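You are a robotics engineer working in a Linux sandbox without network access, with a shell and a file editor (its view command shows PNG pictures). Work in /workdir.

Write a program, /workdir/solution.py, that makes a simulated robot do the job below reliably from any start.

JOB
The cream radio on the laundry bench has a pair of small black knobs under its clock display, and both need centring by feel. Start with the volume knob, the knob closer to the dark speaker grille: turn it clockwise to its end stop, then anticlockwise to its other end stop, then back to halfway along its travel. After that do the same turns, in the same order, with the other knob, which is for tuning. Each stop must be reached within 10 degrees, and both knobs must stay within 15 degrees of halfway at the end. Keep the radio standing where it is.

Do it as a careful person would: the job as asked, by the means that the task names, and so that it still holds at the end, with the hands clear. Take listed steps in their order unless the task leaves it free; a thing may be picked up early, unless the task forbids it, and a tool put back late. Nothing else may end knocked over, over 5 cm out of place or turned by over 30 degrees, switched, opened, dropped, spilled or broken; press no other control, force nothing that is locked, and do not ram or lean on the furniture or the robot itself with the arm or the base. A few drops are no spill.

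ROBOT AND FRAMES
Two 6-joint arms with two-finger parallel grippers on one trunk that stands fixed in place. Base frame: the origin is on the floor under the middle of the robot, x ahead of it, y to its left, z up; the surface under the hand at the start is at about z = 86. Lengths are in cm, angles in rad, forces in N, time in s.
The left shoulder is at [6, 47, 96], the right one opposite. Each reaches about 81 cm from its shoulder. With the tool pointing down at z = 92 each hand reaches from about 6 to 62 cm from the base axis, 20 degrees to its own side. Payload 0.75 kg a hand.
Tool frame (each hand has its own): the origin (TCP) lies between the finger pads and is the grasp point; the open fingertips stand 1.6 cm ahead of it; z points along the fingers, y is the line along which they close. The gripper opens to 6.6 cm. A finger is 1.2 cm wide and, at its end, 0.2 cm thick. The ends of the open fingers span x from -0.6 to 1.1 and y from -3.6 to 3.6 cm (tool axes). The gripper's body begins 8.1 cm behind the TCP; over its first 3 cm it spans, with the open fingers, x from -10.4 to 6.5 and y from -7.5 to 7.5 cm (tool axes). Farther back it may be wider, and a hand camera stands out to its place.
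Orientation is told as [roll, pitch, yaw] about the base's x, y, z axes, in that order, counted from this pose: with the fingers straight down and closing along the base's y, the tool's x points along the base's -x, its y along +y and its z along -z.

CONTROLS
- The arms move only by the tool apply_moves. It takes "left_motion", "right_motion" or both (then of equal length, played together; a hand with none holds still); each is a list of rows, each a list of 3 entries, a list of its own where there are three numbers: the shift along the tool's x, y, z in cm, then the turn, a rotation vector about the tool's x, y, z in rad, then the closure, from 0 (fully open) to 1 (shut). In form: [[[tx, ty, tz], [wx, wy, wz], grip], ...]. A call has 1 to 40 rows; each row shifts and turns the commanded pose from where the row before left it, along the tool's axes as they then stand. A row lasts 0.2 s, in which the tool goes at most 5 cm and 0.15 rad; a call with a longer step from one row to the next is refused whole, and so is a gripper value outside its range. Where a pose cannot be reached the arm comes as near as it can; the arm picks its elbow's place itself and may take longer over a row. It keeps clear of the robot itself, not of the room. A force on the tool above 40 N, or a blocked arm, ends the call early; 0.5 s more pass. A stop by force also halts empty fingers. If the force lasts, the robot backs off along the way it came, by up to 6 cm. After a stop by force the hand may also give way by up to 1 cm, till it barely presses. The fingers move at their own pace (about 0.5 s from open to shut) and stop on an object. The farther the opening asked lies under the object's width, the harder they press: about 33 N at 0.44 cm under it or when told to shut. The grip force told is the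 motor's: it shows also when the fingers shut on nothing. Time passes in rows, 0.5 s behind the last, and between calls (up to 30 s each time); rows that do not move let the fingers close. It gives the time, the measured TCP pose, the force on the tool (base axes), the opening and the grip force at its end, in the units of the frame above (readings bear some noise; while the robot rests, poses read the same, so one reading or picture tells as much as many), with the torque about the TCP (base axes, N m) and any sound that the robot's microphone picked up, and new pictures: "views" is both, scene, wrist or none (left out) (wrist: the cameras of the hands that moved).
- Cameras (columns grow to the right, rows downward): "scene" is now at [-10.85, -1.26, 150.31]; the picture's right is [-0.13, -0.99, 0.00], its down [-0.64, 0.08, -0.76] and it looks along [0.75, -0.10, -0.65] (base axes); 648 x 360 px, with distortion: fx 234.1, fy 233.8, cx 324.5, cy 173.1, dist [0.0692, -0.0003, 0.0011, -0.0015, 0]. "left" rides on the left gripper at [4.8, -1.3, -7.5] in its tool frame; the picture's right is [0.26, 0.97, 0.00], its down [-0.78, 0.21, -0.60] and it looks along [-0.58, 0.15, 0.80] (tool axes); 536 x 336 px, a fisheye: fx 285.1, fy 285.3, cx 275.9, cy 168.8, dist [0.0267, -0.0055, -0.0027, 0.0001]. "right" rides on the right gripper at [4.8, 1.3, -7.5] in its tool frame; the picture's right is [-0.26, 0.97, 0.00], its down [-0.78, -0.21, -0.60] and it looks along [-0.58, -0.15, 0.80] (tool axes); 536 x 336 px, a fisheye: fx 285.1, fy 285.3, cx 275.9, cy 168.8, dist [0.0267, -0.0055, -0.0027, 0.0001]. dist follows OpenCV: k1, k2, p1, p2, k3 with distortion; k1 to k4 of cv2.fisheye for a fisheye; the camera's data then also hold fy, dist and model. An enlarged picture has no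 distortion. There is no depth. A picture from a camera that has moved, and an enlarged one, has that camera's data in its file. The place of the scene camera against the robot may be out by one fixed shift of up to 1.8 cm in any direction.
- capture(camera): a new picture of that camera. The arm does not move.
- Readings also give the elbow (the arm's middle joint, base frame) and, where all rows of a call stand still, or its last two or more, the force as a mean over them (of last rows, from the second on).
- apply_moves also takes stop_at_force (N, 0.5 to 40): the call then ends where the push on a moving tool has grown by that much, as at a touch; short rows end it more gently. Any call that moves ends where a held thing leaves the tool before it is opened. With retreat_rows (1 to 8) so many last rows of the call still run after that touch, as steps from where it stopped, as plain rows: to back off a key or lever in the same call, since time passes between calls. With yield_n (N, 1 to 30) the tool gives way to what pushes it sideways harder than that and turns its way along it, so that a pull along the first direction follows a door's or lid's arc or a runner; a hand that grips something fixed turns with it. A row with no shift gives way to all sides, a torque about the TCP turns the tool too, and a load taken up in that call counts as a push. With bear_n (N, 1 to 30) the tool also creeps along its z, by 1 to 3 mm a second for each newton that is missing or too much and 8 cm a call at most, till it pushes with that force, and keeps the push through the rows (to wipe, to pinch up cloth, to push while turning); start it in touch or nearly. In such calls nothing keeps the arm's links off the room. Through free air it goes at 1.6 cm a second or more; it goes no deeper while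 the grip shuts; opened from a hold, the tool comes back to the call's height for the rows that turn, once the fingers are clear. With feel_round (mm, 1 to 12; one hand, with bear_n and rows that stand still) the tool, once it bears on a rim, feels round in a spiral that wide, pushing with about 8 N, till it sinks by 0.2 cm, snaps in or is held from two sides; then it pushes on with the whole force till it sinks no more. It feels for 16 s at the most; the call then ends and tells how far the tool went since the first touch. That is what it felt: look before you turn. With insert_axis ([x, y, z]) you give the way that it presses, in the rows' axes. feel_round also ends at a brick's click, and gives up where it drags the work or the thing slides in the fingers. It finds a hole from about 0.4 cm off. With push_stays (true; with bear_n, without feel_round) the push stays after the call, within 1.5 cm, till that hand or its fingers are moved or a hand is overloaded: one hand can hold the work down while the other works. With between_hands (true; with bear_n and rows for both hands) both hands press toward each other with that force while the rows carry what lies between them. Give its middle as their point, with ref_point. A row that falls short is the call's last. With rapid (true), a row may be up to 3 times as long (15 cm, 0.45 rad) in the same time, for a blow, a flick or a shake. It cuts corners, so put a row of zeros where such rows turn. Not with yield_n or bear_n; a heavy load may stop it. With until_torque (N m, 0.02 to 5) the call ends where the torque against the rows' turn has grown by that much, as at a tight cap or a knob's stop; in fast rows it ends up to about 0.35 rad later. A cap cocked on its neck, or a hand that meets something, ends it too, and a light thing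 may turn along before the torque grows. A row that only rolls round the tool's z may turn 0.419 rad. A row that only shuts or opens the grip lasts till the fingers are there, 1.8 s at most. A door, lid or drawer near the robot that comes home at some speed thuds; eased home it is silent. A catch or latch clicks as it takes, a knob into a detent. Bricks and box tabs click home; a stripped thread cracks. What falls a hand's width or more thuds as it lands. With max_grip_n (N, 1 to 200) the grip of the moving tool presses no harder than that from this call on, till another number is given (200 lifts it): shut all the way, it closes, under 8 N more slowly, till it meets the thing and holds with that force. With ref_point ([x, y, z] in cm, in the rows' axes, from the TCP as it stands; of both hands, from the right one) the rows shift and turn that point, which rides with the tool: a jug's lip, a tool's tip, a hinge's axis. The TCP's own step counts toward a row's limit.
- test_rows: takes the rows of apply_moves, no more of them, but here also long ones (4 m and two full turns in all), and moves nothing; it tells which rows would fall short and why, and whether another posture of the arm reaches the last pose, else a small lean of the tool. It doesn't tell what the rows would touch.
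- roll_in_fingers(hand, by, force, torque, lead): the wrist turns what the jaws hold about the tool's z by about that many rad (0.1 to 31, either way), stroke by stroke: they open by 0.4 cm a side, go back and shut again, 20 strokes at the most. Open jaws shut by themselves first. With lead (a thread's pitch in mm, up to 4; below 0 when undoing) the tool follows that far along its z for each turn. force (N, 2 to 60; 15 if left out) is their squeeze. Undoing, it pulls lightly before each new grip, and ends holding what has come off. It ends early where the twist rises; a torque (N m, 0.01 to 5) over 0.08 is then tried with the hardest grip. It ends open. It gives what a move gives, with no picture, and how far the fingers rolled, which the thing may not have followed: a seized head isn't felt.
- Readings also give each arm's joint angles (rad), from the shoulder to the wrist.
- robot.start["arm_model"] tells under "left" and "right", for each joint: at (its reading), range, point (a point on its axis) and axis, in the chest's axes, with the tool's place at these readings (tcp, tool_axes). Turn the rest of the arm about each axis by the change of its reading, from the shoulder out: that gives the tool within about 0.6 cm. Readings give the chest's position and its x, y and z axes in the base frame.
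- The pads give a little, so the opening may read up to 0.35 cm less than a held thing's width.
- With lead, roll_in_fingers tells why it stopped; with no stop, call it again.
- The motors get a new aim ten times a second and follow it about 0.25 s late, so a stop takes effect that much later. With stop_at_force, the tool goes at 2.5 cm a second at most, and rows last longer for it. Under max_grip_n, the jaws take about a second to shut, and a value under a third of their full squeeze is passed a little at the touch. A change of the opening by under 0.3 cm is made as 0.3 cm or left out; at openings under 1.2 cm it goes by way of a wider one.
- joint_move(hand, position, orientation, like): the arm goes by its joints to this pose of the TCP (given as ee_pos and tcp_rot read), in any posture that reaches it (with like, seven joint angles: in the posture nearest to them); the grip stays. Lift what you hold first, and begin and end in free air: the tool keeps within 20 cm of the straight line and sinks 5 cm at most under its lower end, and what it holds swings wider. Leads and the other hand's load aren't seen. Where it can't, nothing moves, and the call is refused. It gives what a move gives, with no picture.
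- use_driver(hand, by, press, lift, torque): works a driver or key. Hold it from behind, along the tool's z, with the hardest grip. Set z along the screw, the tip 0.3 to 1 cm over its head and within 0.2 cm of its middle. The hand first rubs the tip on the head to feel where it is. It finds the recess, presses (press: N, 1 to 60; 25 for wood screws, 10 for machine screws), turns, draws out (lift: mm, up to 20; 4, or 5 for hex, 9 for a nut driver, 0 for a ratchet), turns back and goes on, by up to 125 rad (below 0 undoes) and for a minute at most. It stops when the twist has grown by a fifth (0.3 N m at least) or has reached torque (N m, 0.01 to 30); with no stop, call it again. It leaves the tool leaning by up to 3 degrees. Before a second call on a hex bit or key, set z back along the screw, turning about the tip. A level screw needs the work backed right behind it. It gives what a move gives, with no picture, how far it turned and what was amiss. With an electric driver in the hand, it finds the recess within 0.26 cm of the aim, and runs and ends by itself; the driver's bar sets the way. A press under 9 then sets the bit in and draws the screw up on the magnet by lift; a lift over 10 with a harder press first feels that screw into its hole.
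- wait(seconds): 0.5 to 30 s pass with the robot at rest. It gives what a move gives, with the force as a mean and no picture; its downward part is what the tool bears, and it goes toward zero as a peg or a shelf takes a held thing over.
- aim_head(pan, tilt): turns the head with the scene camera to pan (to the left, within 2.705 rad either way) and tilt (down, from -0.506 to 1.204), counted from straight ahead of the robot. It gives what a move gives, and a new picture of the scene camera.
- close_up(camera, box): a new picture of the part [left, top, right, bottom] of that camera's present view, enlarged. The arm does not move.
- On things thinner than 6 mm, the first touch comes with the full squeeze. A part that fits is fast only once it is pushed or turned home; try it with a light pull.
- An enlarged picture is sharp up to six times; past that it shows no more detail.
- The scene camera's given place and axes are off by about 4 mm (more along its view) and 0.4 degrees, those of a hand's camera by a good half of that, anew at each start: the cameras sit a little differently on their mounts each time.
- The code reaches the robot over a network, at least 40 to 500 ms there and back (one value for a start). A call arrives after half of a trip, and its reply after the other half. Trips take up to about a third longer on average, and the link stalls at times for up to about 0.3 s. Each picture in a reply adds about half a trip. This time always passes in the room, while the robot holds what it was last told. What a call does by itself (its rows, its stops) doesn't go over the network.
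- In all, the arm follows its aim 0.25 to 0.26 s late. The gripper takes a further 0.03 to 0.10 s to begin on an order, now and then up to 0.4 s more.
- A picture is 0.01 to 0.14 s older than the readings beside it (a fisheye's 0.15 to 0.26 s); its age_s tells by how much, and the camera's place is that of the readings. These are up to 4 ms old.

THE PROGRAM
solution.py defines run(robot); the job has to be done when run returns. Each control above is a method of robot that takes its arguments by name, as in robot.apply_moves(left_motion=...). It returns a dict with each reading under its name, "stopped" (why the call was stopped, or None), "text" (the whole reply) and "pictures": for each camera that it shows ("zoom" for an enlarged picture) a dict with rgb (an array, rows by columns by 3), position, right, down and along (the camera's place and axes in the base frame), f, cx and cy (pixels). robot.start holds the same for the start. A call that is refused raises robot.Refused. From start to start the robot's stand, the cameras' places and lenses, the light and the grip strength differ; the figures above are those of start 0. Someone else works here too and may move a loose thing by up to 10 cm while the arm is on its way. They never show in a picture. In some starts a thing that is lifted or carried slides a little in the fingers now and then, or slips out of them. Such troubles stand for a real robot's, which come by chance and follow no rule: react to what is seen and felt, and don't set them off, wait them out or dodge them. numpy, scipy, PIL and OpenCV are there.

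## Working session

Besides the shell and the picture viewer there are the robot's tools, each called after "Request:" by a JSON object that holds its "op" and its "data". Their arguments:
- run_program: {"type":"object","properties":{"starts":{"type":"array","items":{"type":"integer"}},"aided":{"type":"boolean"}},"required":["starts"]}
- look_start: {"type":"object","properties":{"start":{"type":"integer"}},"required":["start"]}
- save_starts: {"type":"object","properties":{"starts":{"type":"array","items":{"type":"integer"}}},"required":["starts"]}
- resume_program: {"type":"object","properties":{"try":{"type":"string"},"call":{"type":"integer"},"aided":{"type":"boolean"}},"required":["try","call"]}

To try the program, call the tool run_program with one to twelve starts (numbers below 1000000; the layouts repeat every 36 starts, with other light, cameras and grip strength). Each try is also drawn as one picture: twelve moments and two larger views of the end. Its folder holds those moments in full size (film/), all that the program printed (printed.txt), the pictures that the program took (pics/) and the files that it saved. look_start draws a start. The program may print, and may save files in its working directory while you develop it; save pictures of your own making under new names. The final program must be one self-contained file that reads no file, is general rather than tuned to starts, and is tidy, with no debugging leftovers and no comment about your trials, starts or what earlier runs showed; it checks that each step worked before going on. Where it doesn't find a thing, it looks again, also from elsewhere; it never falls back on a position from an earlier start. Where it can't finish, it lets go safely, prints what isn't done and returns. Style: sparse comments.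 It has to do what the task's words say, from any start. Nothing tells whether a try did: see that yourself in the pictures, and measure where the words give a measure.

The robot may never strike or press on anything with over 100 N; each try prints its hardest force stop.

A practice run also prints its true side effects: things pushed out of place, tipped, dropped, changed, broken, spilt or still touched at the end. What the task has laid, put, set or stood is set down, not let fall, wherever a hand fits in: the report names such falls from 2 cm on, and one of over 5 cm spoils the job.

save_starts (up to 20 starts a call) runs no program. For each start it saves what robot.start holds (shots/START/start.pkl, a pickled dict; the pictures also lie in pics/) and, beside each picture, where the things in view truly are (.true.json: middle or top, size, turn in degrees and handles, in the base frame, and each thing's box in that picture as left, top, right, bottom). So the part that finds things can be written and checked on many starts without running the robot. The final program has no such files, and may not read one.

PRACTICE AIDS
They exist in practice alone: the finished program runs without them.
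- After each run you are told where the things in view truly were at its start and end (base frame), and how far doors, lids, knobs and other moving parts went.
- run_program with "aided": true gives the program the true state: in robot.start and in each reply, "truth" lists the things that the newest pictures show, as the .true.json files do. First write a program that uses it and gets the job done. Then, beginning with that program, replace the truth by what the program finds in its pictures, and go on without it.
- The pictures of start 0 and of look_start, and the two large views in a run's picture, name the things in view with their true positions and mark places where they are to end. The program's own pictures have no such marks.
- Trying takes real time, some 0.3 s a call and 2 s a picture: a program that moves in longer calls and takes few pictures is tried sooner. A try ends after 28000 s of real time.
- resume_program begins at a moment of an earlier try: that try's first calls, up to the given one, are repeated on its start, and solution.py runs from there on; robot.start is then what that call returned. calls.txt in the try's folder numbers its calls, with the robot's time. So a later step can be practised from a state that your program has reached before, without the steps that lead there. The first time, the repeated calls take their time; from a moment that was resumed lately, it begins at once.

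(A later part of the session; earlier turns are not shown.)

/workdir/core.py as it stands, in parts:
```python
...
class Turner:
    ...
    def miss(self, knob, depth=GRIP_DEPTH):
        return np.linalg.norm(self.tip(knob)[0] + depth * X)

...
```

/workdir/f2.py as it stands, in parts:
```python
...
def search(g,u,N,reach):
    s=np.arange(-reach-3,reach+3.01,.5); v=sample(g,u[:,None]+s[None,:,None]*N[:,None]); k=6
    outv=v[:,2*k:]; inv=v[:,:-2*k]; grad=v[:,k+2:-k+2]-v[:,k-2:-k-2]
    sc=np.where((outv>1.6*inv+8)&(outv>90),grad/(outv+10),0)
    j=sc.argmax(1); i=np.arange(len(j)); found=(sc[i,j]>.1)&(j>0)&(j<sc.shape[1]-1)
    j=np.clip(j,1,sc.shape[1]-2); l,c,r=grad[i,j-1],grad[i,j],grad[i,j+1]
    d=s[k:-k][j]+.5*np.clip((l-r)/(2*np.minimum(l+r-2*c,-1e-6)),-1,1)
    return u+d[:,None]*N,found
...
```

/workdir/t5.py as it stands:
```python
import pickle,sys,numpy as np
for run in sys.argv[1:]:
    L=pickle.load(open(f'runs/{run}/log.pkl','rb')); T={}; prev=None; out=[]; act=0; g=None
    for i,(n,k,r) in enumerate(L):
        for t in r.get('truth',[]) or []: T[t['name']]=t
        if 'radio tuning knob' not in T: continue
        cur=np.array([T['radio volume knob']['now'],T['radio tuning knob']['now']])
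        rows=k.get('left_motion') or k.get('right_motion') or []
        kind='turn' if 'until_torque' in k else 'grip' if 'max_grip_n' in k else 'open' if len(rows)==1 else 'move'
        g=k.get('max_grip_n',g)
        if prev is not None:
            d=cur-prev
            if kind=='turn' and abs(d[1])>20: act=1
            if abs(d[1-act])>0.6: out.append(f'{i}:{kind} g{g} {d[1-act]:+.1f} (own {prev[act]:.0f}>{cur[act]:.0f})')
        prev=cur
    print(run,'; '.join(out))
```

Request:
{"op": "run_program", "data": {"starts": [0,2,3,6,7,8], "aided": true}}

```text
start 0: the program ran to its end; ended at 476 s after 174 calls; force stops 0; side effects: none; picture: runs/010_start0/film.png
truly, at the start (base frame, cm): radio volume knob middle [40.0, -4.7, 91.6], turned to 20.0 degrees (shut 0.0, open 270.0); radio tuning knob middle [40.0, -9.4, 91.6], turned to 90.0 degrees (shut 0.0, open 270.0); radio middle [45.1, 0.5, 95.6], turned -90.0 degrees; stud press lever middle [55.3, -13.0, 116.9], turned to -0.0 degrees (shut 0.0, open 32.0); stud press ram middle [64.4, -13.0, 97.6], slid to -0.0 (shut 0.0, open 3.1); ultrasonic cleaner time button middle [65.8, -32.5, 97.8], slid to -0.0 (shut 0.0, open 0.2); yellow bib middle [56.9, -36.9, 86.1], its own corners [[49.1, -48.0, 86.1], [64.2, -48.0, 86.1], [64.6, -26.3, 86.1], [48.9, -26.2, 86.1]], 100% lying open
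truly, at the end (base frame, cm): radio volume knob middle [39.9, -4.7, 91.6], turned to 136.0 degrees (shut 0.0, open 270.0); radio tuning knob middle [39.9, -9.4, 91.6], turned to 131.3 degrees (shut 0.0, open 270.0); stud press lever middle [55.3, -13.0, 116.9], turned to -0.0 degrees (shut 0.0, open 32.0); radio middle [45.0, 0.5, 95.6], turned -90.0 degrees; yellow bib middle [56.9, -36.9, 86.1], its own corners [[49.1, -48.0, 86.1], [64.2, -48.0, 86.1], [64.6, -26.3, 86.1], [48.9, -26.2, 86.1]], 100% lying open
truly, parts that move: radio volume knob turns from 0 (shut) to 270 (open) degrees: 20 at the start, -0 to 270 on the way, 136 at the end; radio tuning knob turns from 0 (shut) to 270 (open) degrees: 90 at the start, 0 to 270 on the way, 131.3 at the end; stud press lever turns from 0 (shut) to 32 (open) degrees: -0 at the start, -0 to -0 on the way, -0 at the end; stud press ram slides from 0 (shut) to 31 (open) mm: -0 at the start, -0 to -0 on the way, -0 at the end; ultrasonic cleaner time button slides from 0 (shut) to 2 (open) mm: -0 at the start, -0 to -0 on the way, -0 at the end
.32] ptr 1.0 true 136.0 0.0 [40.8, -4.7, 91.6] gap 3.52 0.0 Tx -0.1 e [  0  47 -23  -6  10  -1] 
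grip  #156 t429 tip [-0.82 -0.02 -0.09] roll -15.0 radio [40.54 -4.52 91.46  1.32] ptr None true 136.0 0.1 [40.8, -4.7, 91.6] gap 2.64 15.8 Tx -0.16 e [ -1  44 -22  -4  11  -1] 
look  #158 t434 tip [-0.83 -0.02 -0.06] roll 26.3 radio [40.56 -4.56 91.46  1.16] ptr 42.3 true 136.0 41.5 [40.8, -4.7, 91.6] gap 3.54 0.0 Tx -0.02 e [ -2  40 -19  -1   6  -5] 
    went 41.3 False
    opt 0
--- stroke tuning 94
look  #159 t438 tip [-0.71  0.01 -0.04] roll -15.1 radio [40.53 -4.52 91.45  1.15] ptr 42.3 true 136.0 41.5 [40.8, -4.7, 91.6] gap 3.54 0.1 Tx -0.14 e [ -1  47 -24  -8  10  -4] 
grip  #160 t440 tip [-0.71  0.02 -0.01] roll -14.9 radio [40.53 -4.52 91.45  1.15] ptr None true 136.0 41.5 [40.8, -4.7, 91.6] gap 2.64 16.4 Tx -0.16 e [ -1  46 -23  -7   8  -2] 
look  #162 t446 tip [-0.76 -0.    0.15] roll 26.6 radio [40.55 -4.56 91.43  1.22] ptr 91.3 true 136.0 90.3 [40.8, -4.7, 91.6] gap 3.54 0.0 Tx -0.02 e [ -1  40 -21  -1   5  -3] 
    went 49.0 False
    opt 0
--- stroke tuning 45
look  #163 t451 tip [-0.78 -0.   -0.08] roll -15.0 radio [40.5  -4.53 91.43  1.12] ptr 90.3 true 136.0 90.3 [40.8, -4.7, 91.6] gap 3.54 0.2 Tx -0.13 e [  1  50 -26  -5  15  -1] 
grip  #164 t453 tip [-0.82 -0.   -0.04] roll -14.7 radio [40.5  -4.53 91.43  1.12] ptr None true 136.0 90.3 [40.8, -4.7, 91.6] gap 2.64 15.8 Tx -0.13 e [  1  46 -21  -6   9   2] 
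look  #166 t458 tip [-0.83  0.01  0.11] roll 26.7 radio [40.44 -4.54 91.45  1.04] ptr 131.6 true 136.0 131.3 [40.7, -4.7, 91.6] gap 3.54 0.0 Tx -0.08 e [  0  39 -20  -2   6  -3] 
    went 41.3 False
look  #167 t460 tip [-4.5  -0.13  0.26] roll 26.8 radio [40.45 -4.54 91.44  1.01] ptr 131.9 true 136.0 131.3 [40.7, -4.7, 91.6] gap 3.54 0.1 Tx 0.02 e [ -4  42 -20 -10   7  -1] 
look  #168 t463 tip [-4.47 -0.11 -0.07] roll 0.1 radio [40.43 -4.53 91.43  0.93] ptr 131.1 true 136.0 131.3 [40.7, -4.7, 91.6] gap 3.54 0.1 Tx 0.14 e [ -6   5  -2 -12   2   6] 
check tuning True [270.02   0.83] 131.1
look  #169 t465 tip [-4.48  0.01  0.03] roll -0.1 radio [40.45 -4.53 91.43  0.91] ptr 136.1 true 136.0 131.3 [40.7, -4.7, 91.6] gap 3.54 0.1 Tx 0.13 e [ -7   4  -3 -12  -1   1] 
check volume True [269.43   1.27] 136.1
look  #170 t468 tip [-4.5   0.1  -0.09] roll -0.2 radio [40.47 -4.54 91.44  0.93] ptr 131.0 true 136.0 131.3 [40.7, -4.7, 91.6] gap 3.54 0.0 Tx -0.15 e [  2  50 -27  -6  17  -2] 
check tuning True [270.02   0.83] 131.0
Both knobs are centred.

start 2: the program ran to its end; ended at 476 s after 178 calls; force stops 0; side effects: none; picture: runs/010_start2/film.png
truly, at the start (base frame, cm): radio volume knob middle [40.0, 0.3, 91.6], turned to 20.0 degrees (shut 0.0, open 270.0); radio tuning knob middle [40.0, -4.4, 91.6], turned to 90.0 degrees (shut 0.0, open 270.0); radio middle [45.1, 5.5, 95.6], turned -90.0 degrees; stud press lever middle [55.3, -8.0, 116.9], turned to -0.0 degrees (shut 0.0, open 32.0); stud press ram middle [64.4, -8.0, 97.6], slid to -0.0 (shut 0.0, open 3.1); ultrasonic cleaner time button middle [65.8, -27.5, 97.8], slid to -0.0 (shut 0.0, open 0.2); yellow bib middle [56.9, -31.9, 86.1], its own corners [[49.1, -43.0,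 86.1], [64.2, -43.0, 86.1], [64.6, -21.3, 86.1], [48.9, -21.2, 86.1]], 100% lying open; white napkin middle [66.5, 28.9, 88.2], its own corners [[52.2, 43.4, 88.3], [52.1, 15.3, 88.3], [80.3, 14.9, 88.3], [80.4, 43.0, 88.3]], 100% lying open; pressing board middle [66.5, 29.0, 87.1], turned -90.0 degrees; ultrasonic cleaner start button middle [65.9, -42.5, 97.8], slid to -0.0 (shut 0.0, open 0.2)
truly, at the end (base frame, cm): radio volume knob middle [39.8, -0.1, 91.6], turned to 134.6 degrees (shut 0.0, open 270.0); radio tuning knob middle [39.9, -4.8, 91.6], turned to 134.9 degrees (shut 0.0, open 270.0); radio middle [44.8, 5.2, 95.6], turned -89.0 degrees; stud press lever middle [55.3, -8.0, 116.9], turned to -0.0 degrees (shut 0.0, open 32.0); yellow bib middle [56.9, -31.9, 86.1], its own corners [[49.1, -43.0, 86.1], [64.2, -43.0, 86.1], [64.6, -21.3, 86.1], [48.9, -21.2, 86.1]], 100% lying open; ultrasonic cleaner time button middle [65.8, -27.5, 97.8], slid to -0.0 (shut 0.0, open 0.2); silver bangle middle [54.4, -48.5, 86.3], turned 0.0 degrees
truly, parts that move: radio volume knob turns from 0 (shut) to 270 (open) degrees: 20 at the start, 0 to 270 on the way, 134.6 at the end; radio tuning knob turns from 0 (shut) to 270 (open) degrees: 90 at the start, -0 to 270 on the way, 134.9 at the end; stud press lever turns from 0 (shut) to 32 (open) degrees: -0 at the start, -0 to -0 on the way, -0 at the end; stud press ram slides from 0 (shut) to 31 (open) mm: -0 at the start, -0 to -0 on the way, -0 at the end; ultrasonic cleaner time button slides from 0 (shut) to 2 (open) mm: -0 at the start, -0 to -0 on the way, -0 at the end; ultrasonic cleaner start button slides from 0 (shut) to 2 (open) mm: -0 at the start, -0 to -0 on the way, -0 at the end
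0.61 -0.09  0.03] roll -13.6 radio [39.24  0.53 91.43  1.95] ptr 1.3 true 134.6 0.4 [40.7, 0.0, 91.6] gap 3.46 0.1 Tx -0.2 e [10 31 -7 -8 17 -1] 
grip  #160 t430 tip [-0.62 -0.05  0.03] roll -13.4 radio [39.24  0.53 91.43  1.95] ptr None true 134.6 0.8 [40.6, -0.1, 91.6] gap 2.65 15.8 Tx -0.23 e [ 9 29 -4 -9 11  1] 
look  #162 t435 tip [-0.65  0.17  0.19] roll 33.9 radio [39.27  0.48 91.41  2.16] ptr 49.1 true 134.6 47.9 [40.6, -0.1, 91.6] gap 3.46 0.1 Tx 0.03 e [11 25 -6 -3 14 -1] 
    went 47.8 False
    opt 1
--- stroke tuning 87
look  #163 t440 tip [-0.77  0.06  0.01] roll -15.0 radio [39.22  0.5  91.42  2.1 ] ptr 48.7 true 134.6 47.9 [40.6, -0.1, 91.6] gap 3.46 0.1 Tx -0.19 e [ 10  31 -10  -4  17  -4] 
grip  #164 t441 tip [-0.78  0.02  0.02] roll -14.9 radio [39.22  0.5  91.42  2.1 ] ptr None true 134.6 48.1 [40.6, -0.1, 91.6] gap 2.65 15.9 Tx -0.21 e [10 29 -8 -3 16 -3] 
look  #166 t446 tip [-0.82 -0.04  0.04] roll 32.2 radio [39.25  0.51 91.41  2.3 ] ptr 90.6 true 134.6 89.4 [40.6, -0.1, 91.6] gap 3.46 0.1 Tx 0.0 e [11 25 -3  3 17 -4] 
    went 41.9 False
    opt 1
--- stroke tuning 45
look  #167 t451 tip [-0.86 -0.01 -0.02] roll -14.0 radio [39.22  0.52 91.41  2.2 ] ptr 89.8 true 134.6 89.4 [40.6, -0.1, 91.6] gap 3.46 0.1 Tx -0.07 e [12 29 -5 -6 16  4] 
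grip  #168 t452 tip [-0.87  0.   -0.01] roll -13.9 radio [39.22  0.52 91.41  2.2 ] ptr None true 134.6 89.5 [40.6, -0.1, 91.6] gap 2.63 15.3 Tx -0.2 e [12 29 -6 -5 16  3] 
look  #170 t458 tip [-0.9  -0.06 -0.05] roll 31.2 radio [39.25  0.52 91.39  2.36] ptr 135.3 true 134.6 134.9 [40.6, -0.1, 91.6] gap 3.51 0.1 Tx -0.03 e [ 13  25  -4  13  17 -12] 
    went 45.5 False
look  #171 t460 tip [-4.69  0.07  0.28] roll 31.0 radio [39.26  0.52 91.39  2.23] ptr 135.3 true 134.6 134.9 [40.6, -0.1, 91.6] gap 3.51 0.0 Tx 0.02 e [  8  29 -15  11  16 -17] 
look  #172 t463 tip [-4.4   0.31  0.26] roll 0.4 radio [39.23  0.54 91.39  2.15] ptr 135.0 true 134.6 134.9 [40.6, -0.1, 91.6] gap 3.51 0.0 Tx 0.2 e [  7  -6   4 -11  12  12] 
check tuning True [268.93   1.06] 135.0
look  #173 t465 tip [-4.41  0.03  0.05] roll 0.0 radio [39.27  0.56 91.4   2.02] ptr 134.8 true 134.6 134.9 [40.6, -0.1, 91.6] gap 3.51 0.1 Tx 0.18 e [  5  -6   8 -15   8  11] 
check volume True [268.95   1.13] 134.8
look  #174 t467 tip [-4.59 -0.07 -0.08] roll 0.2 radio [39.25  0.54 91.43  1.99] ptr 134.6 true 134.6 134.9 [40.6, -0.1, 91.6] gap 3.51 0.0 Tx -0.19 e [15 31 -9 -7 25  3] 
check tuning True [268.93   1.06] 134.6
Both knobs are centred.

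start 3: the program ran to its end; ended at 532 s after 189 calls; force stops 0; side effects: none; picture: runs/010_start3/film.png
truly, at the start (base frame, cm): radio volume knob middle [40.0, -4.7, 91.6], turned to 20.0 degrees (shut 0.0, open 270.0); radio tuning knob middle [40.0, -9.4, 91.6], turned to 90.0 degrees (shut 0.0, open 270.0); radio middle [45.1, 0.5, 95.6], turned -90.0 degrees; stud press lever middle [55.3, -13.0, 116.9], turned to -0.0 degrees (shut 0.0, open 32.0); stud press ram middle [64.4, -13.0, 97.6], slid to -0.0 (shut 0.0, open 3.1); yellow bib middle [56.9, -36.9, 86.1], its own corners [[49.1, -48.0, 86.1], [64.2, -48.0, 86.1], [64.6, -26.3, 86.1], [48.9, -26.2, 86.1]], 100% lying open; ultrasonic cleaner time button middle [65.8, -32.5, 97.8], slid to -0.0 (shut 0.0, open 0.2); white napkin middle [66.5, 23.9, 88.2], its own corners [[52.2, 38.4, 88.3], [52.1, 10.3, 88.3], [80.3, 9.9, 88.3], [80.4, 38.0, 88.3]], 100% lying open; pressing board middle [66.5, 24.0, 87.1], turned -90.0 degrees; silver bangle middle [54.4, -53.5, 86.3], turned 0.0 degrees; ultrasonic cleaner lid middle [73.4, -40.0, 98.1], turned to -0.0 degrees (shut 0.0, open 100.0); ultrasonic cleaner middle [71.6, -40.0, 91.8], turned -90.0 degrees
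truly, at the end (base frame, cm): radio volume knob middle [39.8, -5.2, 91.6], turned to 135.3 degrees (shut 0.0, open 270.0); radio tuning knob middle [39.9, -9.9, 91.6], turned to 131.3 degrees (shut 0.0, open 270.0); stud press lever middle [55.3, -13.0, 116.9], turned to -0.0 degrees (shut 0.0, open 32.0); radio middle [44.8, 0.1, 95.6], turned -89.0 degrees; yellow bib middle [56.9, -36.9, 86.1], its own corners [[49.1, -48.0, 86.1], [64.2, -48.0, 86.1], [64.6, -26.3, 86.1], [48.9, -26.2, 86.1]], 100% lying open; ultrasonic cleaner time button middle [65.8, -32.5, 97.8], slid to -0.0 (shut 0.0, open 0.2)
truly, parts that move: radio volume knob turns from 0 (shut) to 270 (open) degrees: 20 at the start, -0 to 270 on the way, 135.3 at the end; radio tuning knob turns from 0 (shut) to 270 (open) degrees: 90 at the start, 0 to 270 on the way, 131.3 at the end; stud press lever turns from 0 (shut) to 32 (open) degrees: -0 at the start, -0 to -0 on the way, -0 at the end; stud press ram slides from 0 (shut) to 31 (open) mm: -0 at the start, -0 to -0 on the way, -0 at the end; ultrasonic cleaner time button slides from 0 (shut) to 2 (open) mm: -0 at the start, -0 to -0 on the way, -0 at the end; ultrasonic cleaner lid turns from 0 (shut) to 100 (open) degrees: -0 at the start, -0 to -0 on the way, -0 at the end
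3] roll -15.3 radio [41.03 -5.94 92.09  0.69] ptr 0.4 true 135.3 0.1 [40.7, -5.1, 91.6] gap 3.56 0.0 Tx -0.18 e [  4  29  -7  13   9 -13] 
grip  #171 t484 tip [-0.76 -0.02 -0.03] roll -15.1 radio [41.03 -5.94 92.09  0.69] ptr None true 135.3 0.2 [40.7, -5.1, 91.6] gap 2.63 18.5 Tx -0.2 e [  4  28  -8  15   7 -13] 
look  #173 t489 tip [-0.76 -0.01  0.01] roll 26.1 radio [41.03 -5.92 92.08  0.95] ptr 42.3 true 135.3 41.3 [40.7, -5.1, 91.6] gap 3.53 0.1 Tx -0.04 e [  3  19   1  16   1 -14] 
    went 41.9 False
    opt 1
--- stroke tuning 94
look  #174 t494 tip [-0.8  -0.1   0.08] roll -15.0 radio [41.03 -5.95 92.06  0.8 ] ptr 42.1 true 135.3 41.3 [40.7, -5.1, 91.6] gap 3.53 0.1 Tx -0.04 e [ 4 25 -3 13  9 -9] 
grip  #175 t496 tip [-0.81 -0.04  0.08] roll -14.9 radio [41.03 -5.95 92.06  0.8 ] ptr None true 135.3 42.5 [40.7, -5.2, 91.6] gap 2.63 18.4 Tx -0.14 e [ 4 24 -2 12  6 -8] 
look  #177 t500 tip [-0.82  0.01  0.16] roll 26.7 radio [41.01 -6.   92.03  1.08] ptr 91.8 true 135.3 90.7 [40.7, -5.2, 91.6] gap 3.53 0.1 Tx -0.03 e [ 1 14  5 13 -6 -8] 
    went 49.6 False
    opt 1
--- stroke tuning 44
look  #178 t506 tip [-0.83  0.01 -0.1 ] roll -14.7 radio [40.98 -5.99 92.03  1.04] ptr 90.7 true 135.3 90.7 [40.7, -5.2, 91.6] gap 3.53 0.1 Tx -0.16 e [ 4 25 -1 15  4 -6] 
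grip  #179 t507 tip [-0.81 -0.01 -0.06] roll -14.7 radio [40.98 -5.99 92.03  1.04] ptr None true 135.3 90.3 [40.7, -5.2, 91.6] gap 2.66 17.0 Tx -0.17 e [ 4 25 -1 15  6 -5] 
look  #181 t512 tip [-0.75  0.17  0.11] roll 26.8 radio [41.01 -5.97 92.02  1.1 ] ptr 131.6 true 135.3 131.3 [40.7, -5.2, 91.6] gap 3.53 0.0 Tx -0.02 e [ 4 18  0 16 -1 -9] 
    went 40.9 False
look  #182 t515 tip [-4.63 -0.18  0.44] roll 27.0 radio [41.02 -5.98 92.    1.02] ptr 132.0 true 135.3 131.3 [40.7, -5.2, 91.6] gap 3.53 0.1 Tx 0.07 e [  2  17  -2  21  -3 -16] 
look  #183 t518 tip [-4.41 -0.06  0.09] roll -0.7 radio [41.01 -5.95 92.02  1.02] ptr 130.2 true 135.3 131.3 [40.7, -5.2, 91.6] gap 3.53 0.0 Tx 0.01 e [ -1 -13  12   8   0  -5] 
check tuning True [269.17   0.82] 130.2
look  #184 t520 tip [-4.54 -0.07 -0.06] roll -0.4 radio [41.04 -5.98 92.01  0.85] ptr 135.5 true 135.3 131.3 [40.7, -5.2, 91.6] gap 3.53 0.1 Tx 0.16 e [  0 -15  15   8  -2  -3] 
check volume True [269.14   0.6 ] 135.5
look  #185 t523 tip [-4.41 -0.05 -0.14] roll -0.0 radio [41.04 -6.   91.99  0.85] ptr 131.0 true 135.3 131.3 [40.7, -5.2, 91.6] gap 3.53 0.0 Tx -0.14 e [ 1 22  4  6  1 -5] 
check tuning True [269.17   0.82] 131.0
Both knobs are centred.

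start 6: the program ran to its end; ended at 504 s after 175 calls; force stops 0; side effects: none; picture: runs/010_start6/film.png
truly, at the start (base frame, cm): radio volume knob middle [40.0, -4.7, 91.6], turned to 20.0 degrees (shut 0.0, open 270.0); radio tuning knob middle [40.0, -9.4, 91.6], turned to 90.0 degrees (shut 0.0, open 270.0); radio middle [45.1, 0.5, 95.6], turned -90.0 degrees; stud press lever middle [55.3, -13.0, 116.9], turned to -0.0 degrees (shut 0.0, open 32.0); stud press ram middle [64.4, -13.0, 97.6], slid to -0.0 (shut 0.0, open 3.1); white napkin middle [66.5, 23.9, 88.2], its own corners [[52.2, 38.4, 88.3], [52.1, 10.3, 88.3], [80.3, 9.9, 88.3], [80.4, 38.0, 88.3]], 100% lying open; pressing board middle [66.5, 24.0, 87.1], turned -90.0 degrees; ultrasonic cleaner time button middle [65.8, -32.5, 97.8], slid to -0.0 (shut 0.0, open 0.2); yellow bib middle [56.9, -36.9, 86.1], its own corners [[49.1, -48.0, 86.1], [64.2, -48.0, 86.1], [64.6, -26.3, 86.1], [48.9, -26.2, 86.1]], 100% lying open
truly, at the end (base frame, cm): radio volume knob middle [39.9, -4.9, 91.6], turned to 134.7 degrees (shut 0.0, open 270.0); radio tuning knob middle [39.9, -9.6, 91.6], turned to 133.9 degrees (shut 0.0, open 270.0); stud press lever middle [55.3, -13.0, 116.9], turned to -0.0 degrees (shut 0.0, open 32.0); radio middle [45.0, 0.4, 95.6], turned -89.0 degrees; yellow bib middle [56.9, -36.9, 86.1], its own corners [[49.1, -48.0, 86.1], [64.2, -48.0, 86.1], [64.6, -26.3, 86.1], [48.9, -26.2, 86.1]], 100% lying open; ultrasonic cleaner time button middle [65.8, -32.5, 97.8], slid to -0.0 (shut 0.0, open 0.2)
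truly, parts that move: radio volume knob turns from 0 (shut) to 270 (open) degrees: 20 at the start, -0 to 270 on the way, 134.7 at the end; radio tuning knob turns from 0 (shut) to 270 (open) degrees: 90 at the start, 0 to 270 on the way, 133.9 at the end; stud press lever turns from 0 (shut) to 32 (open) degrees: -0 at the start, -0 to -0 on the way, -0 at the end; stud press ram slides from 0 (shut) to 31 (open) mm: -0 at the start, -0 to -0 on the way, -0 at the end; ultrasonic cleaner time button slides from 0 (shut) to 2 (open) mm: -0 at the start, -0 to -0 on the way, -0 at the end
 91.69  0.46] ptr 0.7 true 134.7 0.0 [40.7, -4.9, 91.6] gap 3.53 0.1 Tx -0.15 e [ -4  35 -16   3  -1 -15] 
grip  #157 t454 tip [-0.65  0.01 -0.07] roll -14.8 radio [41.28 -5.49 91.69  0.46] ptr None true 134.7 0.1 [40.7, -4.9, 91.6] gap 2.67 17.6 Tx -0.06 e [ -4  35 -16   2   0  -8] 
look  #159 t459 tip [-0.66  0.05 -0.08] roll 29.6 radio [41.33 -5.46 91.69  0.59] ptr 45.3 true 134.7 44.3 [40.7, -4.9, 91.6] gap 3.47 0.0 Tx -0.06 e [ -3  31 -13   8  -2  -8] 
    went 44.5 False
    opt 1
--- stroke tuning 91
look  #160 t464 tip [-0.72 -0.02 -0.09] roll -14.9 radio [41.29 -5.44 91.66  0.67] ptr 45.2 true 134.7 44.3 [40.7, -4.9, 91.6] gap 3.47 0.0 Tx -0.17 e [ -4  36 -14   1  -1  -6] 
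grip  #161 t466 tip [-0.72 -0.02 -0.08] roll -14.6 radio [41.29 -5.44 91.66  0.67] ptr None true 134.7 44.6 [40.7, -4.9, 91.6] gap 2.64 17.5 Tx -0.25 e [ -4  36 -14   1  -1  -2] 
look  #163 t472 tip [-0.71  0.1  -0.06] roll 29.9 radio [41.3  -5.43 91.68  0.69] ptr 90.3 true 134.7 89.5 [40.7, -4.9, 91.6] gap 3.56 0.0 Tx -0.1 e [ -3  32 -10  -3  -3   3] 
    went 45.1 False
    opt 0
--- stroke tuning 46
look  #164 t477 tip [-0.79  0.03 -0.01] roll -15.1 radio [41.29 -5.43 91.69  0.62] ptr 89.9 true 134.7 89.5 [40.7, -4.9, 91.6] gap 3.56 0.1 Tx -0.07 e [ -3  35 -15   0  -1  -9] 
grip  #165 t478 tip [-0.75 -0.    0.02] roll -14.9 radio [41.29 -5.43 91.69  0.62] ptr None true 134.7 89.6 [40.7, -4.9, 91.6] gap 2.64 17.8 Tx -0.08 e [ -4  35 -16  -1   0  -6] 
look  #167 t484 tip [-0.71  0.    0.14] roll 29.7 radio [41.34 -5.46 91.64  0.8 ] ptr 134.5 true 134.7 133.9 [40.7, -4.9, 91.6] gap 3.53 0.2 Tx 0.0 e [ -7  29 -11  -1 -10  -1] 
    went 44.6 False
look  #168 t486 tip [-4.51 -0.02  0.25] roll 29.9 radio [41.33 -5.47 91.65  0.76] ptr 134.4 true 134.7 133.9 [40.7, -4.9, 91.6] gap 3.53 0.1 Tx 0.0 e [ -7  29 -15   0  -5 -13] 
look  #169 t489 tip [-4.45 -0.1   0.06] roll -0.0 radio [41.3  -5.44 91.63  0.73] ptr 134.0 true 134.7 133.9 [40.7, -4.9, 91.6] gap 3.53 0.0 Tx 0.14 e [-8 -7  1 -5 -6  3] 
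check tuning True [268.95   0.85] 134.0
look  #170 t492 tip [-4.52 -0.15 -0.09] roll -0.1 radio [41.32 -5.44 91.63  0.66] ptr 134.8 true 134.7 133.9 [40.7, -4.9, 91.6] gap 3.53 0.1 Tx 0.19 e [ -8  -7   9 -16  -6  14] 
check volume True [268.6    0.91] 134.8
look  #171 t494 tip [-4.45 -0.04 -0.05] roll 0.1 radio [41.3  -5.45 91.62  0.61] ptr 133.9 true 134.7 133.9 [40.7, -4.9, 91.6] gap 3.53 0.0 Tx -0.16 e [ -3  33 -11  -7   0  -2] 
check tuning True [268.95   0.85] 133.9
Both knobs are centred.

start 7: the program ran to its end; ended at 497 s after 170 calls; force stops 0; side effects: none; picture: runs/010_start7/film.png
truly, at the start (base frame, cm): radio volume knob middle [40.0, 5.3, 91.6], turned to 20.0 degrees (shut 0.0, open 270.0); radio tuning knob middle [40.0, 0.6, 91.6], turned to 90.0 degrees (shut 0.0, open 270.0); radio middle [45.1, 10.5, 95.6], turned -90.0 degrees; stud press lever middle [55.3, -3.0, 116.9], turned to -0.0 degrees (shut 0.0, open 32.0); stud press ram middle [64.4, -3.0, 97.6], slid to -0.0 (shut 0.0, open 3.1); yellow bib middle [56.9, -26.9, 86.1], its own corners [[49.1, -38.0, 86.1], [64.2, -38.0, 86.1], [64.6, -16.3, 86.1], [48.9, -16.2, 86.1]], 100% lying open; ultrasonic cleaner time button middle [65.8, -22.5, 97.8], slid to -0.0 (shut 0.0, open 0.2); white napkin middle [66.5, 33.9, 88.2], its own corners [[52.2, 48.4, 88.3], [52.1, 20.3, 88.3], [80.3, 19.9, 88.3], [80.4, 48.0, 88.3]], 100% lying open; pressing board middle [66.5, 34.0, 87.1], turned -90.0 degrees; silver bangle middle [54.4, -43.5, 86.3], turned 0.0 degrees; ultrasonic cleaner start button middle [65.9, -37.5, 97.8], slid to -0.0 (shut 0.0, open 0.2); ultrasonic cleaner middle [71.6, -30.0, 91.8], turned -90.0 degrees; ultrasonic cleaner lid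 middle [73.4, -30.0, 98.1], turned to -0.0 degrees (shut 0.0, open 100.0)
truly, at the end (base frame, cm): radio volume knob middle [39.8, 5.1, 91.6], turned to 135.1 degrees (shut 0.0, open 270.0); radio tuning knob middle [39.8, 0.5, 91.6], turned to 135.1 degrees (shut 0.0, open 270.0); radio middle [44.9, 10.4, 95.6], turned -90.0 degrees; stud press lever middle [55.3, -3.0, 116.9], turned to -0.0 degrees (shut 0.0, open 32.0); yellow bib middle [56.9, -26.9, 86.1], its own corners [[49.1, -38.0, 86.1], [64.2, -38.0, 86.1], [64.6, -16.3, 86.1], [48.9, -16.2, 86.1]], 100% lying open; silver bangle middle [54.4, -43.5, 86.3], turned 0.0 degrees
truly, parts that move: radio volume knob turns from 0 (shut) to 270 (open) degrees: 20 at the start, -0 to 269.8 on the way, 135.1 at the end; radio tuning knob turns from 0 (shut) to 270 (open) degrees: 90 at the start, -0 to 270 on the way, 135.1 at the end; stud press lever turns from 0 (shut) to 32 (open) degrees: -0 at the start, -0 to -0 on the way, -0 at the end; stud press ram slides from 0 (shut) to 31 (open) mm: -0 at the start, -0 to -0 on the way, -0 at the end; ultrasonic cleaner time button slides from 0 (shut) to 2 (open) mm: -0 at the start, -0 to -0 on the way, -0 at the end; ultrasonic cleaner start button slides from 0 (shut) to 2 (open) mm: -0 at the start, -0 to -0 on the way, -0 at the end; ultrasonic cleaner lid turns from 0 (shut) to 100 (open) degrees: -0 at the start, -0 to -0 on the way, -0 at the end
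4 91.49  0.17] ptr 358.2 true 135.1 0.4 [40.6, 5.2, 91.6] gap 3.5 0.0 Tx -0.14 e [ -2 -17  15 -16  -4  12] 
grip  #152 t444 tip [-0.63 -0.08 -0.09] roll -14.1 radio [40.16  5.14 91.49  0.17] ptr None true 135.1 0.6 [40.6, 5.2, 91.6] gap 2.67 16.9 Tx -0.15 e [  0 -13   9 -13   3   6] 
look  #154 t449 tip [-0.68 -0.09 -0.03] roll 33.2 radio [40.22  5.07 91.52  0.25] ptr 46.2 true 135.1 47.7 [40.6, 5.2, 91.6] gap 3.47 0.0 Tx 0.14 e [  1 -14   7 -10   3   6] 
    went 48.1 False
    opt 1
--- stroke tuning 89
look  #155 t454 tip [-0.78 -0.05  0.02] roll -15.4 radio [40.19  5.08 91.53  0.28] ptr 46.2 true 135.1 47.3 [40.6, 5.2, 91.6] gap 3.47 0.0 Tx -0.11 e [ -2 -18  18 -21  -9  21] 
grip  #156 t456 tip [-0.79 -0.    0.04] roll -14.8 radio [40.19  5.08 91.53  0.28] ptr None true 135.1 47.7 [40.7, 5.1, 91.6] gap 2.65 16.0 Tx -0.15 e [  0 -15  13 -19   2  11] 
look  #158 t462 tip [-0.82 -0.04  0.04] roll 32.5 radio [40.21  5.08 91.53  0.26] ptr 89.0 true 135.1 89.5 [40.7, 5.1, 91.6] gap 3.45 0.0 Tx -0.07 e [  0 -17  12  -4   0  11] 
    went 42.7 False
    opt 1
--- stroke tuning 46
look  #159 t468 tip [-0.72  0.11 -0.02] roll -14.3 radio [40.15  5.09 91.54  0.29] ptr 90.2 true 135.1 89.5 [40.7, 5.1, 91.6] gap 3.45 0.0 Tx -0.14 e [ -2 -17  18 -22  -5  18] 
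grip  #160 t469 tip [-0.73  0.05  0.04] roll -14.4 radio [40.15  5.09 91.54  0.29] ptr None true 135.1 89.3 [40.6, 5.1, 91.6] gap 2.64 16.4 Tx -0.07 e [ -1 -16  14 -19  -2  16] 
look  #162 t476 tip [-0.78 -0.02  0.01] roll 31.7 radio [40.14  5.13 91.56  0.43] ptr 136.0 true 135.1 135.1 [40.6, 5.1, 91.6] gap 3.54 0.1 Tx -0.11 e [  0 -21  23  -4  -4  18] 
    went 45.8 False
look  #163 t479 tip [-4.62  0.05 -0.32] roll 32.0 radio [40.15  5.14 91.54  0.41] ptr 135.7 true 135.1 135.1 [40.6, 5.1, 91.6] gap 3.54 0.0 Tx -0.13 e [ -1  27   6 -18  -9  12] 
look  #164 t482 tip [-4.39 -0.06  0.1 ] roll -0.2 radio [40.16  5.14 91.54  0.41] ptr 136.7 true 135.1 135.1 [40.6, 5.1, 91.6] gap 3.54 0.1 Tx 0.15 e [  5  26   2 -17   9  14] 
check tuning True [270.26  -2.21] 136.7
look  #165 t485 tip [-4.46 -0.06  0.22] roll -0.5 radio [40.17  5.14 91.53  0.38] ptr 137.0 true 135.1 135.1 [40.6, 5.1, 91.6] gap 3.54 0.1 Tx 0.08 e [  4  22   3 -16   7  18] 
check volume True [268.9   -1.95] 137.0
look  #166 t487 tip [-4.48  0.16 -0.01] roll -0.1 radio [40.17  5.12 91.53  0.39] ptr 136.1 true 135.1 135.1 [40.6, 5.1, 91.6] gap 3.54 0.1 Tx -0.18 e [ -1 -17  21 -24  -2  27] 
check tuning True [270.26  -2.21] 136.1
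Both knobs are centred.

start 8: the program ran to its end; ended at 504 s after 176 calls; force stops 0; side effects: none; picture: runs/010_start8/film.png
truly, at the start (base frame, cm): radio volume knob middle [40.0, 0.3, 91.6], turned to 20.0 degrees (shut 0.0, open 270.0); radio tuning knob middle [40.0, -4.4, 91.6], turned to 90.0 degrees (shut 0.0, open 270.0); radio middle [45.1, 5.5, 95.6], turned -90.0 degrees; stud press lever middle [55.3, -8.0, 116.9], turned to -0.0 degrees (shut 0.0, open 32.0); yellow bib middle [56.9, -31.9, 86.1], its own corners [[49.1, -43.0, 86.1], [64.2, -43.0, 86.1], [64.6, -21.3, 86.1], [48.9, -21.2, 86.1]], 100% lying open; ultrasonic cleaner time button middle [65.8, -27.5, 97.8], slid to -0.0 (shut 0.0, open 0.2); stud press ram middle [64.4, -8.0, 97.6], slid to -0.0 (shut 0.0, open 3.1); silver bangle middle [54.4, -48.5, 86.3], turned 0.0 degrees; ultrasonic cleaner start button middle [65.9, -42.5, 97.8], slid to -0.0 (shut 0.0, open 0.2); ultrasonic cleaner middle [71.6, -35.0, 91.8], turned -90.0 degrees; ultrasonic cleaner lid middle [73.4, -35.0, 98.1], turned to -0.0 degrees (shut 0.0, open 100.0); white napkin middle [66.5, 28.9, 88.2], its own corners [[52.2, 43.4, 88.3], [52.1, 15.3, 88.3], [80.3, 14.9, 88.3], [80.4, 43.0, 88.3]], 100% lying open; pressing board middle [66.5, 29.0, 87.1], turned -90.0 degrees; brass brooch middle [61.9, -48.5, 86.5], turned 0.0 degrees; water leak alarm test button middle [55.0, -57.6, 88.2], slid to -0.0 (shut 0.0, open 0.2)
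truly, at the end (base frame, cm): radio volume knob middle [39.9, 0.2, 91.6], turned to 135.4 degrees (shut 0.0, open 270.0); radio tuning knob middle [39.9, -4.5, 91.6], turned to 134.8 degrees (shut 0.0, open 270.0); radio middle [45.0, 5.5, 95.6], turned -90.0 degrees; stud press lever middle [55.3, -8.0, 116.9], turned to -0.0 degrees (shut 0.0, open 32.0); yellow bib middle [56.9, -31.9, 86.1], its own corners [[49.1, -43.0, 86.1], [64.2, -43.0, 86.1], [64.6, -21.3, 86.1], [48.9, -21.2, 86.1]], 100% lying open; ultrasonic cleaner time button middle [65.8, -27.5, 97.8], slid to -0.0 (shut 0.0, open 0.2)
truly, parts that move: radio volume knob turns from 0 (shut) to 270 (open) degrees: 20 at the start, -0 to 270 on the way, 135.4 at the end; radio tuning knob turns from 0 (shut) to 270 (open) degrees: 90 at the start, -0 to 270 on the way, 134.8 at the end; stud press lever turns from 0 (shut) to 32 (open) degrees: -0 at the start, -0 to -0 on the way, -0 at the end; ultrasonic cleaner time button slides from 0 (shut) to 2 (open) mm: -0 at the start, -0 to -0 on the way, -0 at the end; stud press ram slides from 0 (shut) to 31 (open) mm: -0 at the start, -0 to -0 on the way, -0 at the end; ultrasonic cleaner start button slides from 0 (shut) to 2 (open) mm: -0 at the start, -0 to -0 on the way, -0 at the end; ultrasonic cleaner lid turns from 0 (shut) to 100 (open) degrees: -0 at the start, -0 to -0 on the way, -0 at the end; water leak alarm test button slides from 0 (shut) to 2 (open) mm: -0 at the start, -0 to -0 on the way, -0 at the end
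5.3 radio [40.74 -0.24 91.92  0.41] ptr 0.9 true 135.4 0.0 [40.7, 0.2, 91.6] gap 3.55 0.1 Tx -0.19 e [  1  35  -3 -14   3  -2] 
grip  #158 t452 tip [-0.74 -0.    0.01] roll -14.8 radio [40.74 -0.24 91.92  0.41] ptr None true 135.4 0.1 [40.7, 0.2, 91.6] gap 2.65 16.3 Tx -0.12 e [  0  33  -1 -14   1   6] 
look  #160 t459 tip [-0.77 -0.04 -0.07] roll 32.5 radio [40.78 -0.21 91.92  0.38] ptr 47.5 true 135.4 46.3 [40.7, 0.2, 91.6] gap 3.55 0.1 Tx -0.03 e [ 2 35 -5 -6  9  5] 
    went 46.7 False
    opt 1
--- stroke tuning 88
look  #161 t464 tip [-0.76  0.19 -0.04] roll -14.9 radio [40.77 -0.22 91.93  0.37] ptr 46.6 true 135.4 46.3 [40.7, 0.2, 91.6] gap 3.55 0.2 Tx -0.19 e [  1  39  -9 -13   3  -1] 
grip  #162 t466 tip [-0.73  0.06  0.07] roll -14.6 radio [40.77 -0.22 91.93  0.37] ptr None true 135.4 46.5 [40.7, 0.2, 91.6] gap 2.67 15.9 Tx -0.27 e [  0  35  -4 -15   4   7] 
look  #164 t472 tip [-0.71 -0.09  0.01] roll 32.7 radio [40.77 -0.17 91.89  0.44] ptr 90.5 true 135.4 89.5 [40.7, 0.2, 91.6] gap 3.44 0.1 Tx -0.05 e [ 0 36 -5 -8  2  4] 
    went 43.9 False
    opt 0
--- stroke tuning 45
look  #165 t477 tip [-0.81 -0.07 -0.03] roll -14.3 radio [40.76 -0.17 91.9   0.37] ptr 89.8 true 135.4 89.5 [40.7, 0.2, 91.6] gap 3.44 0.1 Tx -0.22 e [  2  37  -4 -16   5   1] 
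grip  #166 t479 tip [-0.78 -0.03 -0.01] roll -14.0 radio [40.76 -0.17 91.9   0.37] ptr None true 135.4 89.8 [40.7, 0.2, 91.6] gap 2.65 16.2 Tx -0.21 e [  1  36  -3 -16   1   5] 
look  #168 t485 tip [-0.79 -0.02 -0.07] roll 31.6 radio [40.76 -0.2  91.9   0.51] ptr 135.4 true 135.4 134.8 [40.7, 0.2, 91.6] gap 3.53 0.1 Tx -0.04 e [ 2 35 -7  0  3 -2] 
    went 45.7 False
look  #169 t487 tip [-4.35 -0.09  0.29] roll 32.3 radio [40.77 -0.19 91.89  0.44] ptr 135.6 true 135.4 134.8 [40.7, 0.2, 91.6] gap 3.53 0.0 Tx 0.03 e [ -5  33  -6 -26   2   9] 
look  #170 t490 tip [-4.59  0.03 -0.24] roll 0.1 radio [40.76 -0.17 91.87  0.47] ptr 134.9 true 135.4 134.8 [40.7, 0.2, 91.6] gap 3.53 0.1 Tx 0.19 e [ -2   0  12 -31  -3  25] 
check tuning True [269.04   0.6 ] 134.9
look  #171 t493 tip [-4.65  0.08 -0.08] roll -0.4 radio [40.76 -0.19 91.87  0.4 ] ptr 135.2 true 135.4 134.8 [40.7, 0.2, 91.6] gap 3.53 0.0 Tx 0.2 e [  0   1   4 -20   3  10] 
check volume True [268.66   0.9 ] 135.2
look  #172 t495 tip [-4.53  0.05  0.03] roll -0.3 radio [40.76 -0.19 91.88  0.4 ] ptr 134.7 true 135.4 134.8 [40.7, 0.2, 91.6] gap 3.53 0.0 Tx -0.14 e [  2  36 -12  -7   8  -6] 
check tuning True [269.04   0.6 ] 134.7
Both knobs are centred.
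```

```bash
cd /workdir && python3 t5.py 010_start{0,2,3,6,7,8}; cat > t6.py <<'EOF'
import sys,re,collections,pickle,numpy as np
R=collections.defaultdict(list)
for run in sys.argv[1:]:
    L=pickle.load(open(f'runs/{run}/log.pkl','rb')); T={}; prev=None; nud=[]
    for i,(n,k,r) in enumerate(L):
        for t in r.get('truth',[]) or []: T[t['name']]=t
        if 'radio tuning knob' not in T: continue
        cur=np.array([T['radio volume knob']['now'],T['radio tuning knob']['now']])
        rows=k.get('left_motion') or k.get('right_motion') or []
        if 'until_torque' in k:
            nx=L[i+1][2]
            still=np.linalg.norm(rows[1][1])<.01
            ang=sum(np.linalg.norm(x[1]) for x in rows)*57.3
            at=min(abs(cur).min(),abs(cur-270).min())<4.5; d=abs(cur-prev).max()
            st=r['stopped']; row=st and re.search(r'row (\d+)',st)[1]
            R[still].append(f'F({d:.0f},r{row})' if st and at and 'torque' in st else f'FALSE[{st[:60]}]' if st else f'miss({ang-d:.0f})' if at and ang-d>5 else '.')
        elif len(rows)==1 and prev is not None and abs(cur-prev).max()>3: nud.append((i,(cur-prev).round(1).tolist()))
        prev=cur
    print(run,'nudges',nud)
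for k,v in R.items(): print(k,' '.join(v))
EOF
python3 t6.py 010_start{0,2,3,6,7,8}; grep -c "Backing" runs/010*/printed.txt; grep -c "locate failed" runs/010*/printed.txt
```

```text
010_start0 
010_start2 
010_start3 
010_start6 
010_start7 
010_start8 
010_start0 nudges [(52, [3.9, 0.0]), (86, [-5.7, 0.0]), (104, [0.0, 7.6]), (112, [0.0, 6.7]), (162, [0.0, 7.4])]
010_start2 nudges [(51, [3.4, 0.0]), (59, [3.3, 0.0]), (63, [4.0, 0.0]), (93, [-4.6, 0.0]), (110, [0.0, -5.0]), (134, [0.0, 6.2]), (142, [0.0, 4.0]), (166, [0.0, -5.6])]
010_start3 nudges [(57, [4.4, 0.0]), (65, [3.9, 0.0]), (89, [3.5, 0.0]), (91, [-8.8, 0.0]), (110, [0.0, 4.1]), (118, [0.0, 5.2]), (152, [0.0, 3.8]), (160, [0.0, -8.1]), (177, [0.0, 6.9])]
010_start6 nudges [(51, [4.3, 0.0]), (89, [-5.5, 0.0])]
010_start7 nudges [(51, [3.7, 0.0]), (84, [-4.9, 0.0]), (101, [0.0, -4.0]), (126, [0.0, 5.9]), (134, [0.0, 5.3]), (158, [0.0, -5.2])]
010_start8 nudges [(85, [-5.2, 0.0]), (102, [0.0, -3.1]), (127, [0.0, 4.6]), (164, [0.0, -3.7])]
False . . . . . . . F(2,r3) F(0,r5) . . . . . . . F(24,r10) miss(18) . . . . . FALSE[stopped in row 2 (right hand): the torque grew by the amount] . F(24,r10) miss(18) F(2,r3) . . . . . . . . F(1,r2) . . . . . F(11,r6) . . F(0,r3) . . . . . . . F(2,r2) F(1,r3) . . . . F(10,r12) . F(24,r11) . . . F(0,r3) . . . F(2,r2) . . . . . F(13,r5) F(0,r2) . . . miss(47) . . F(1,r3) F(2,r3) . . . miss(47) F(1,r2) . . . miss(18) . . miss(18) . . . . F(2,r3) . . . miss(27) miss(18) .
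True . . . miss(36) F(0,r3) . . . . F(0,r3) miss(18) . . . . . . . miss(34) miss(18) . . . . . . . miss(46) miss(18) . . F(0,r5) . . . miss(18) . . . . miss(18) . . . . miss(41) miss(18) F(1,r3) . . . . . . . miss(18) . . . . FALSE[stopped in row 4 (right hand): the torque grew by the amount] . miss(18) . . . . miss(18) . . . miss(18) . . . . . . miss(18) . . . . . . . . . . . . . miss(33) . FALSE[stopped in row 15 (right hand): the torque grew by the amoun] . . miss(25) . . . F(0,r5) FALSE[stopped in row 2 (right hand): the torque grew by the amount] . . . . .
runs/010_start0/printed.txt:0
runs/010_start2/printed.txt:0
runs/010_start3/printed.txt:0
runs/010_start6/printed.txt:0
runs/010_start7/printed.txt:0
runs/010_start8/printed.txt:0
runs/010_start0/printed.txt:0
runs/010_start2/printed.txt:1
runs/010_start3/printed.txt:1
runs/010_start6/printed.txt:1
runs/010_start7/printed.txt:0
runs/010_start8/printed.txt:1
```

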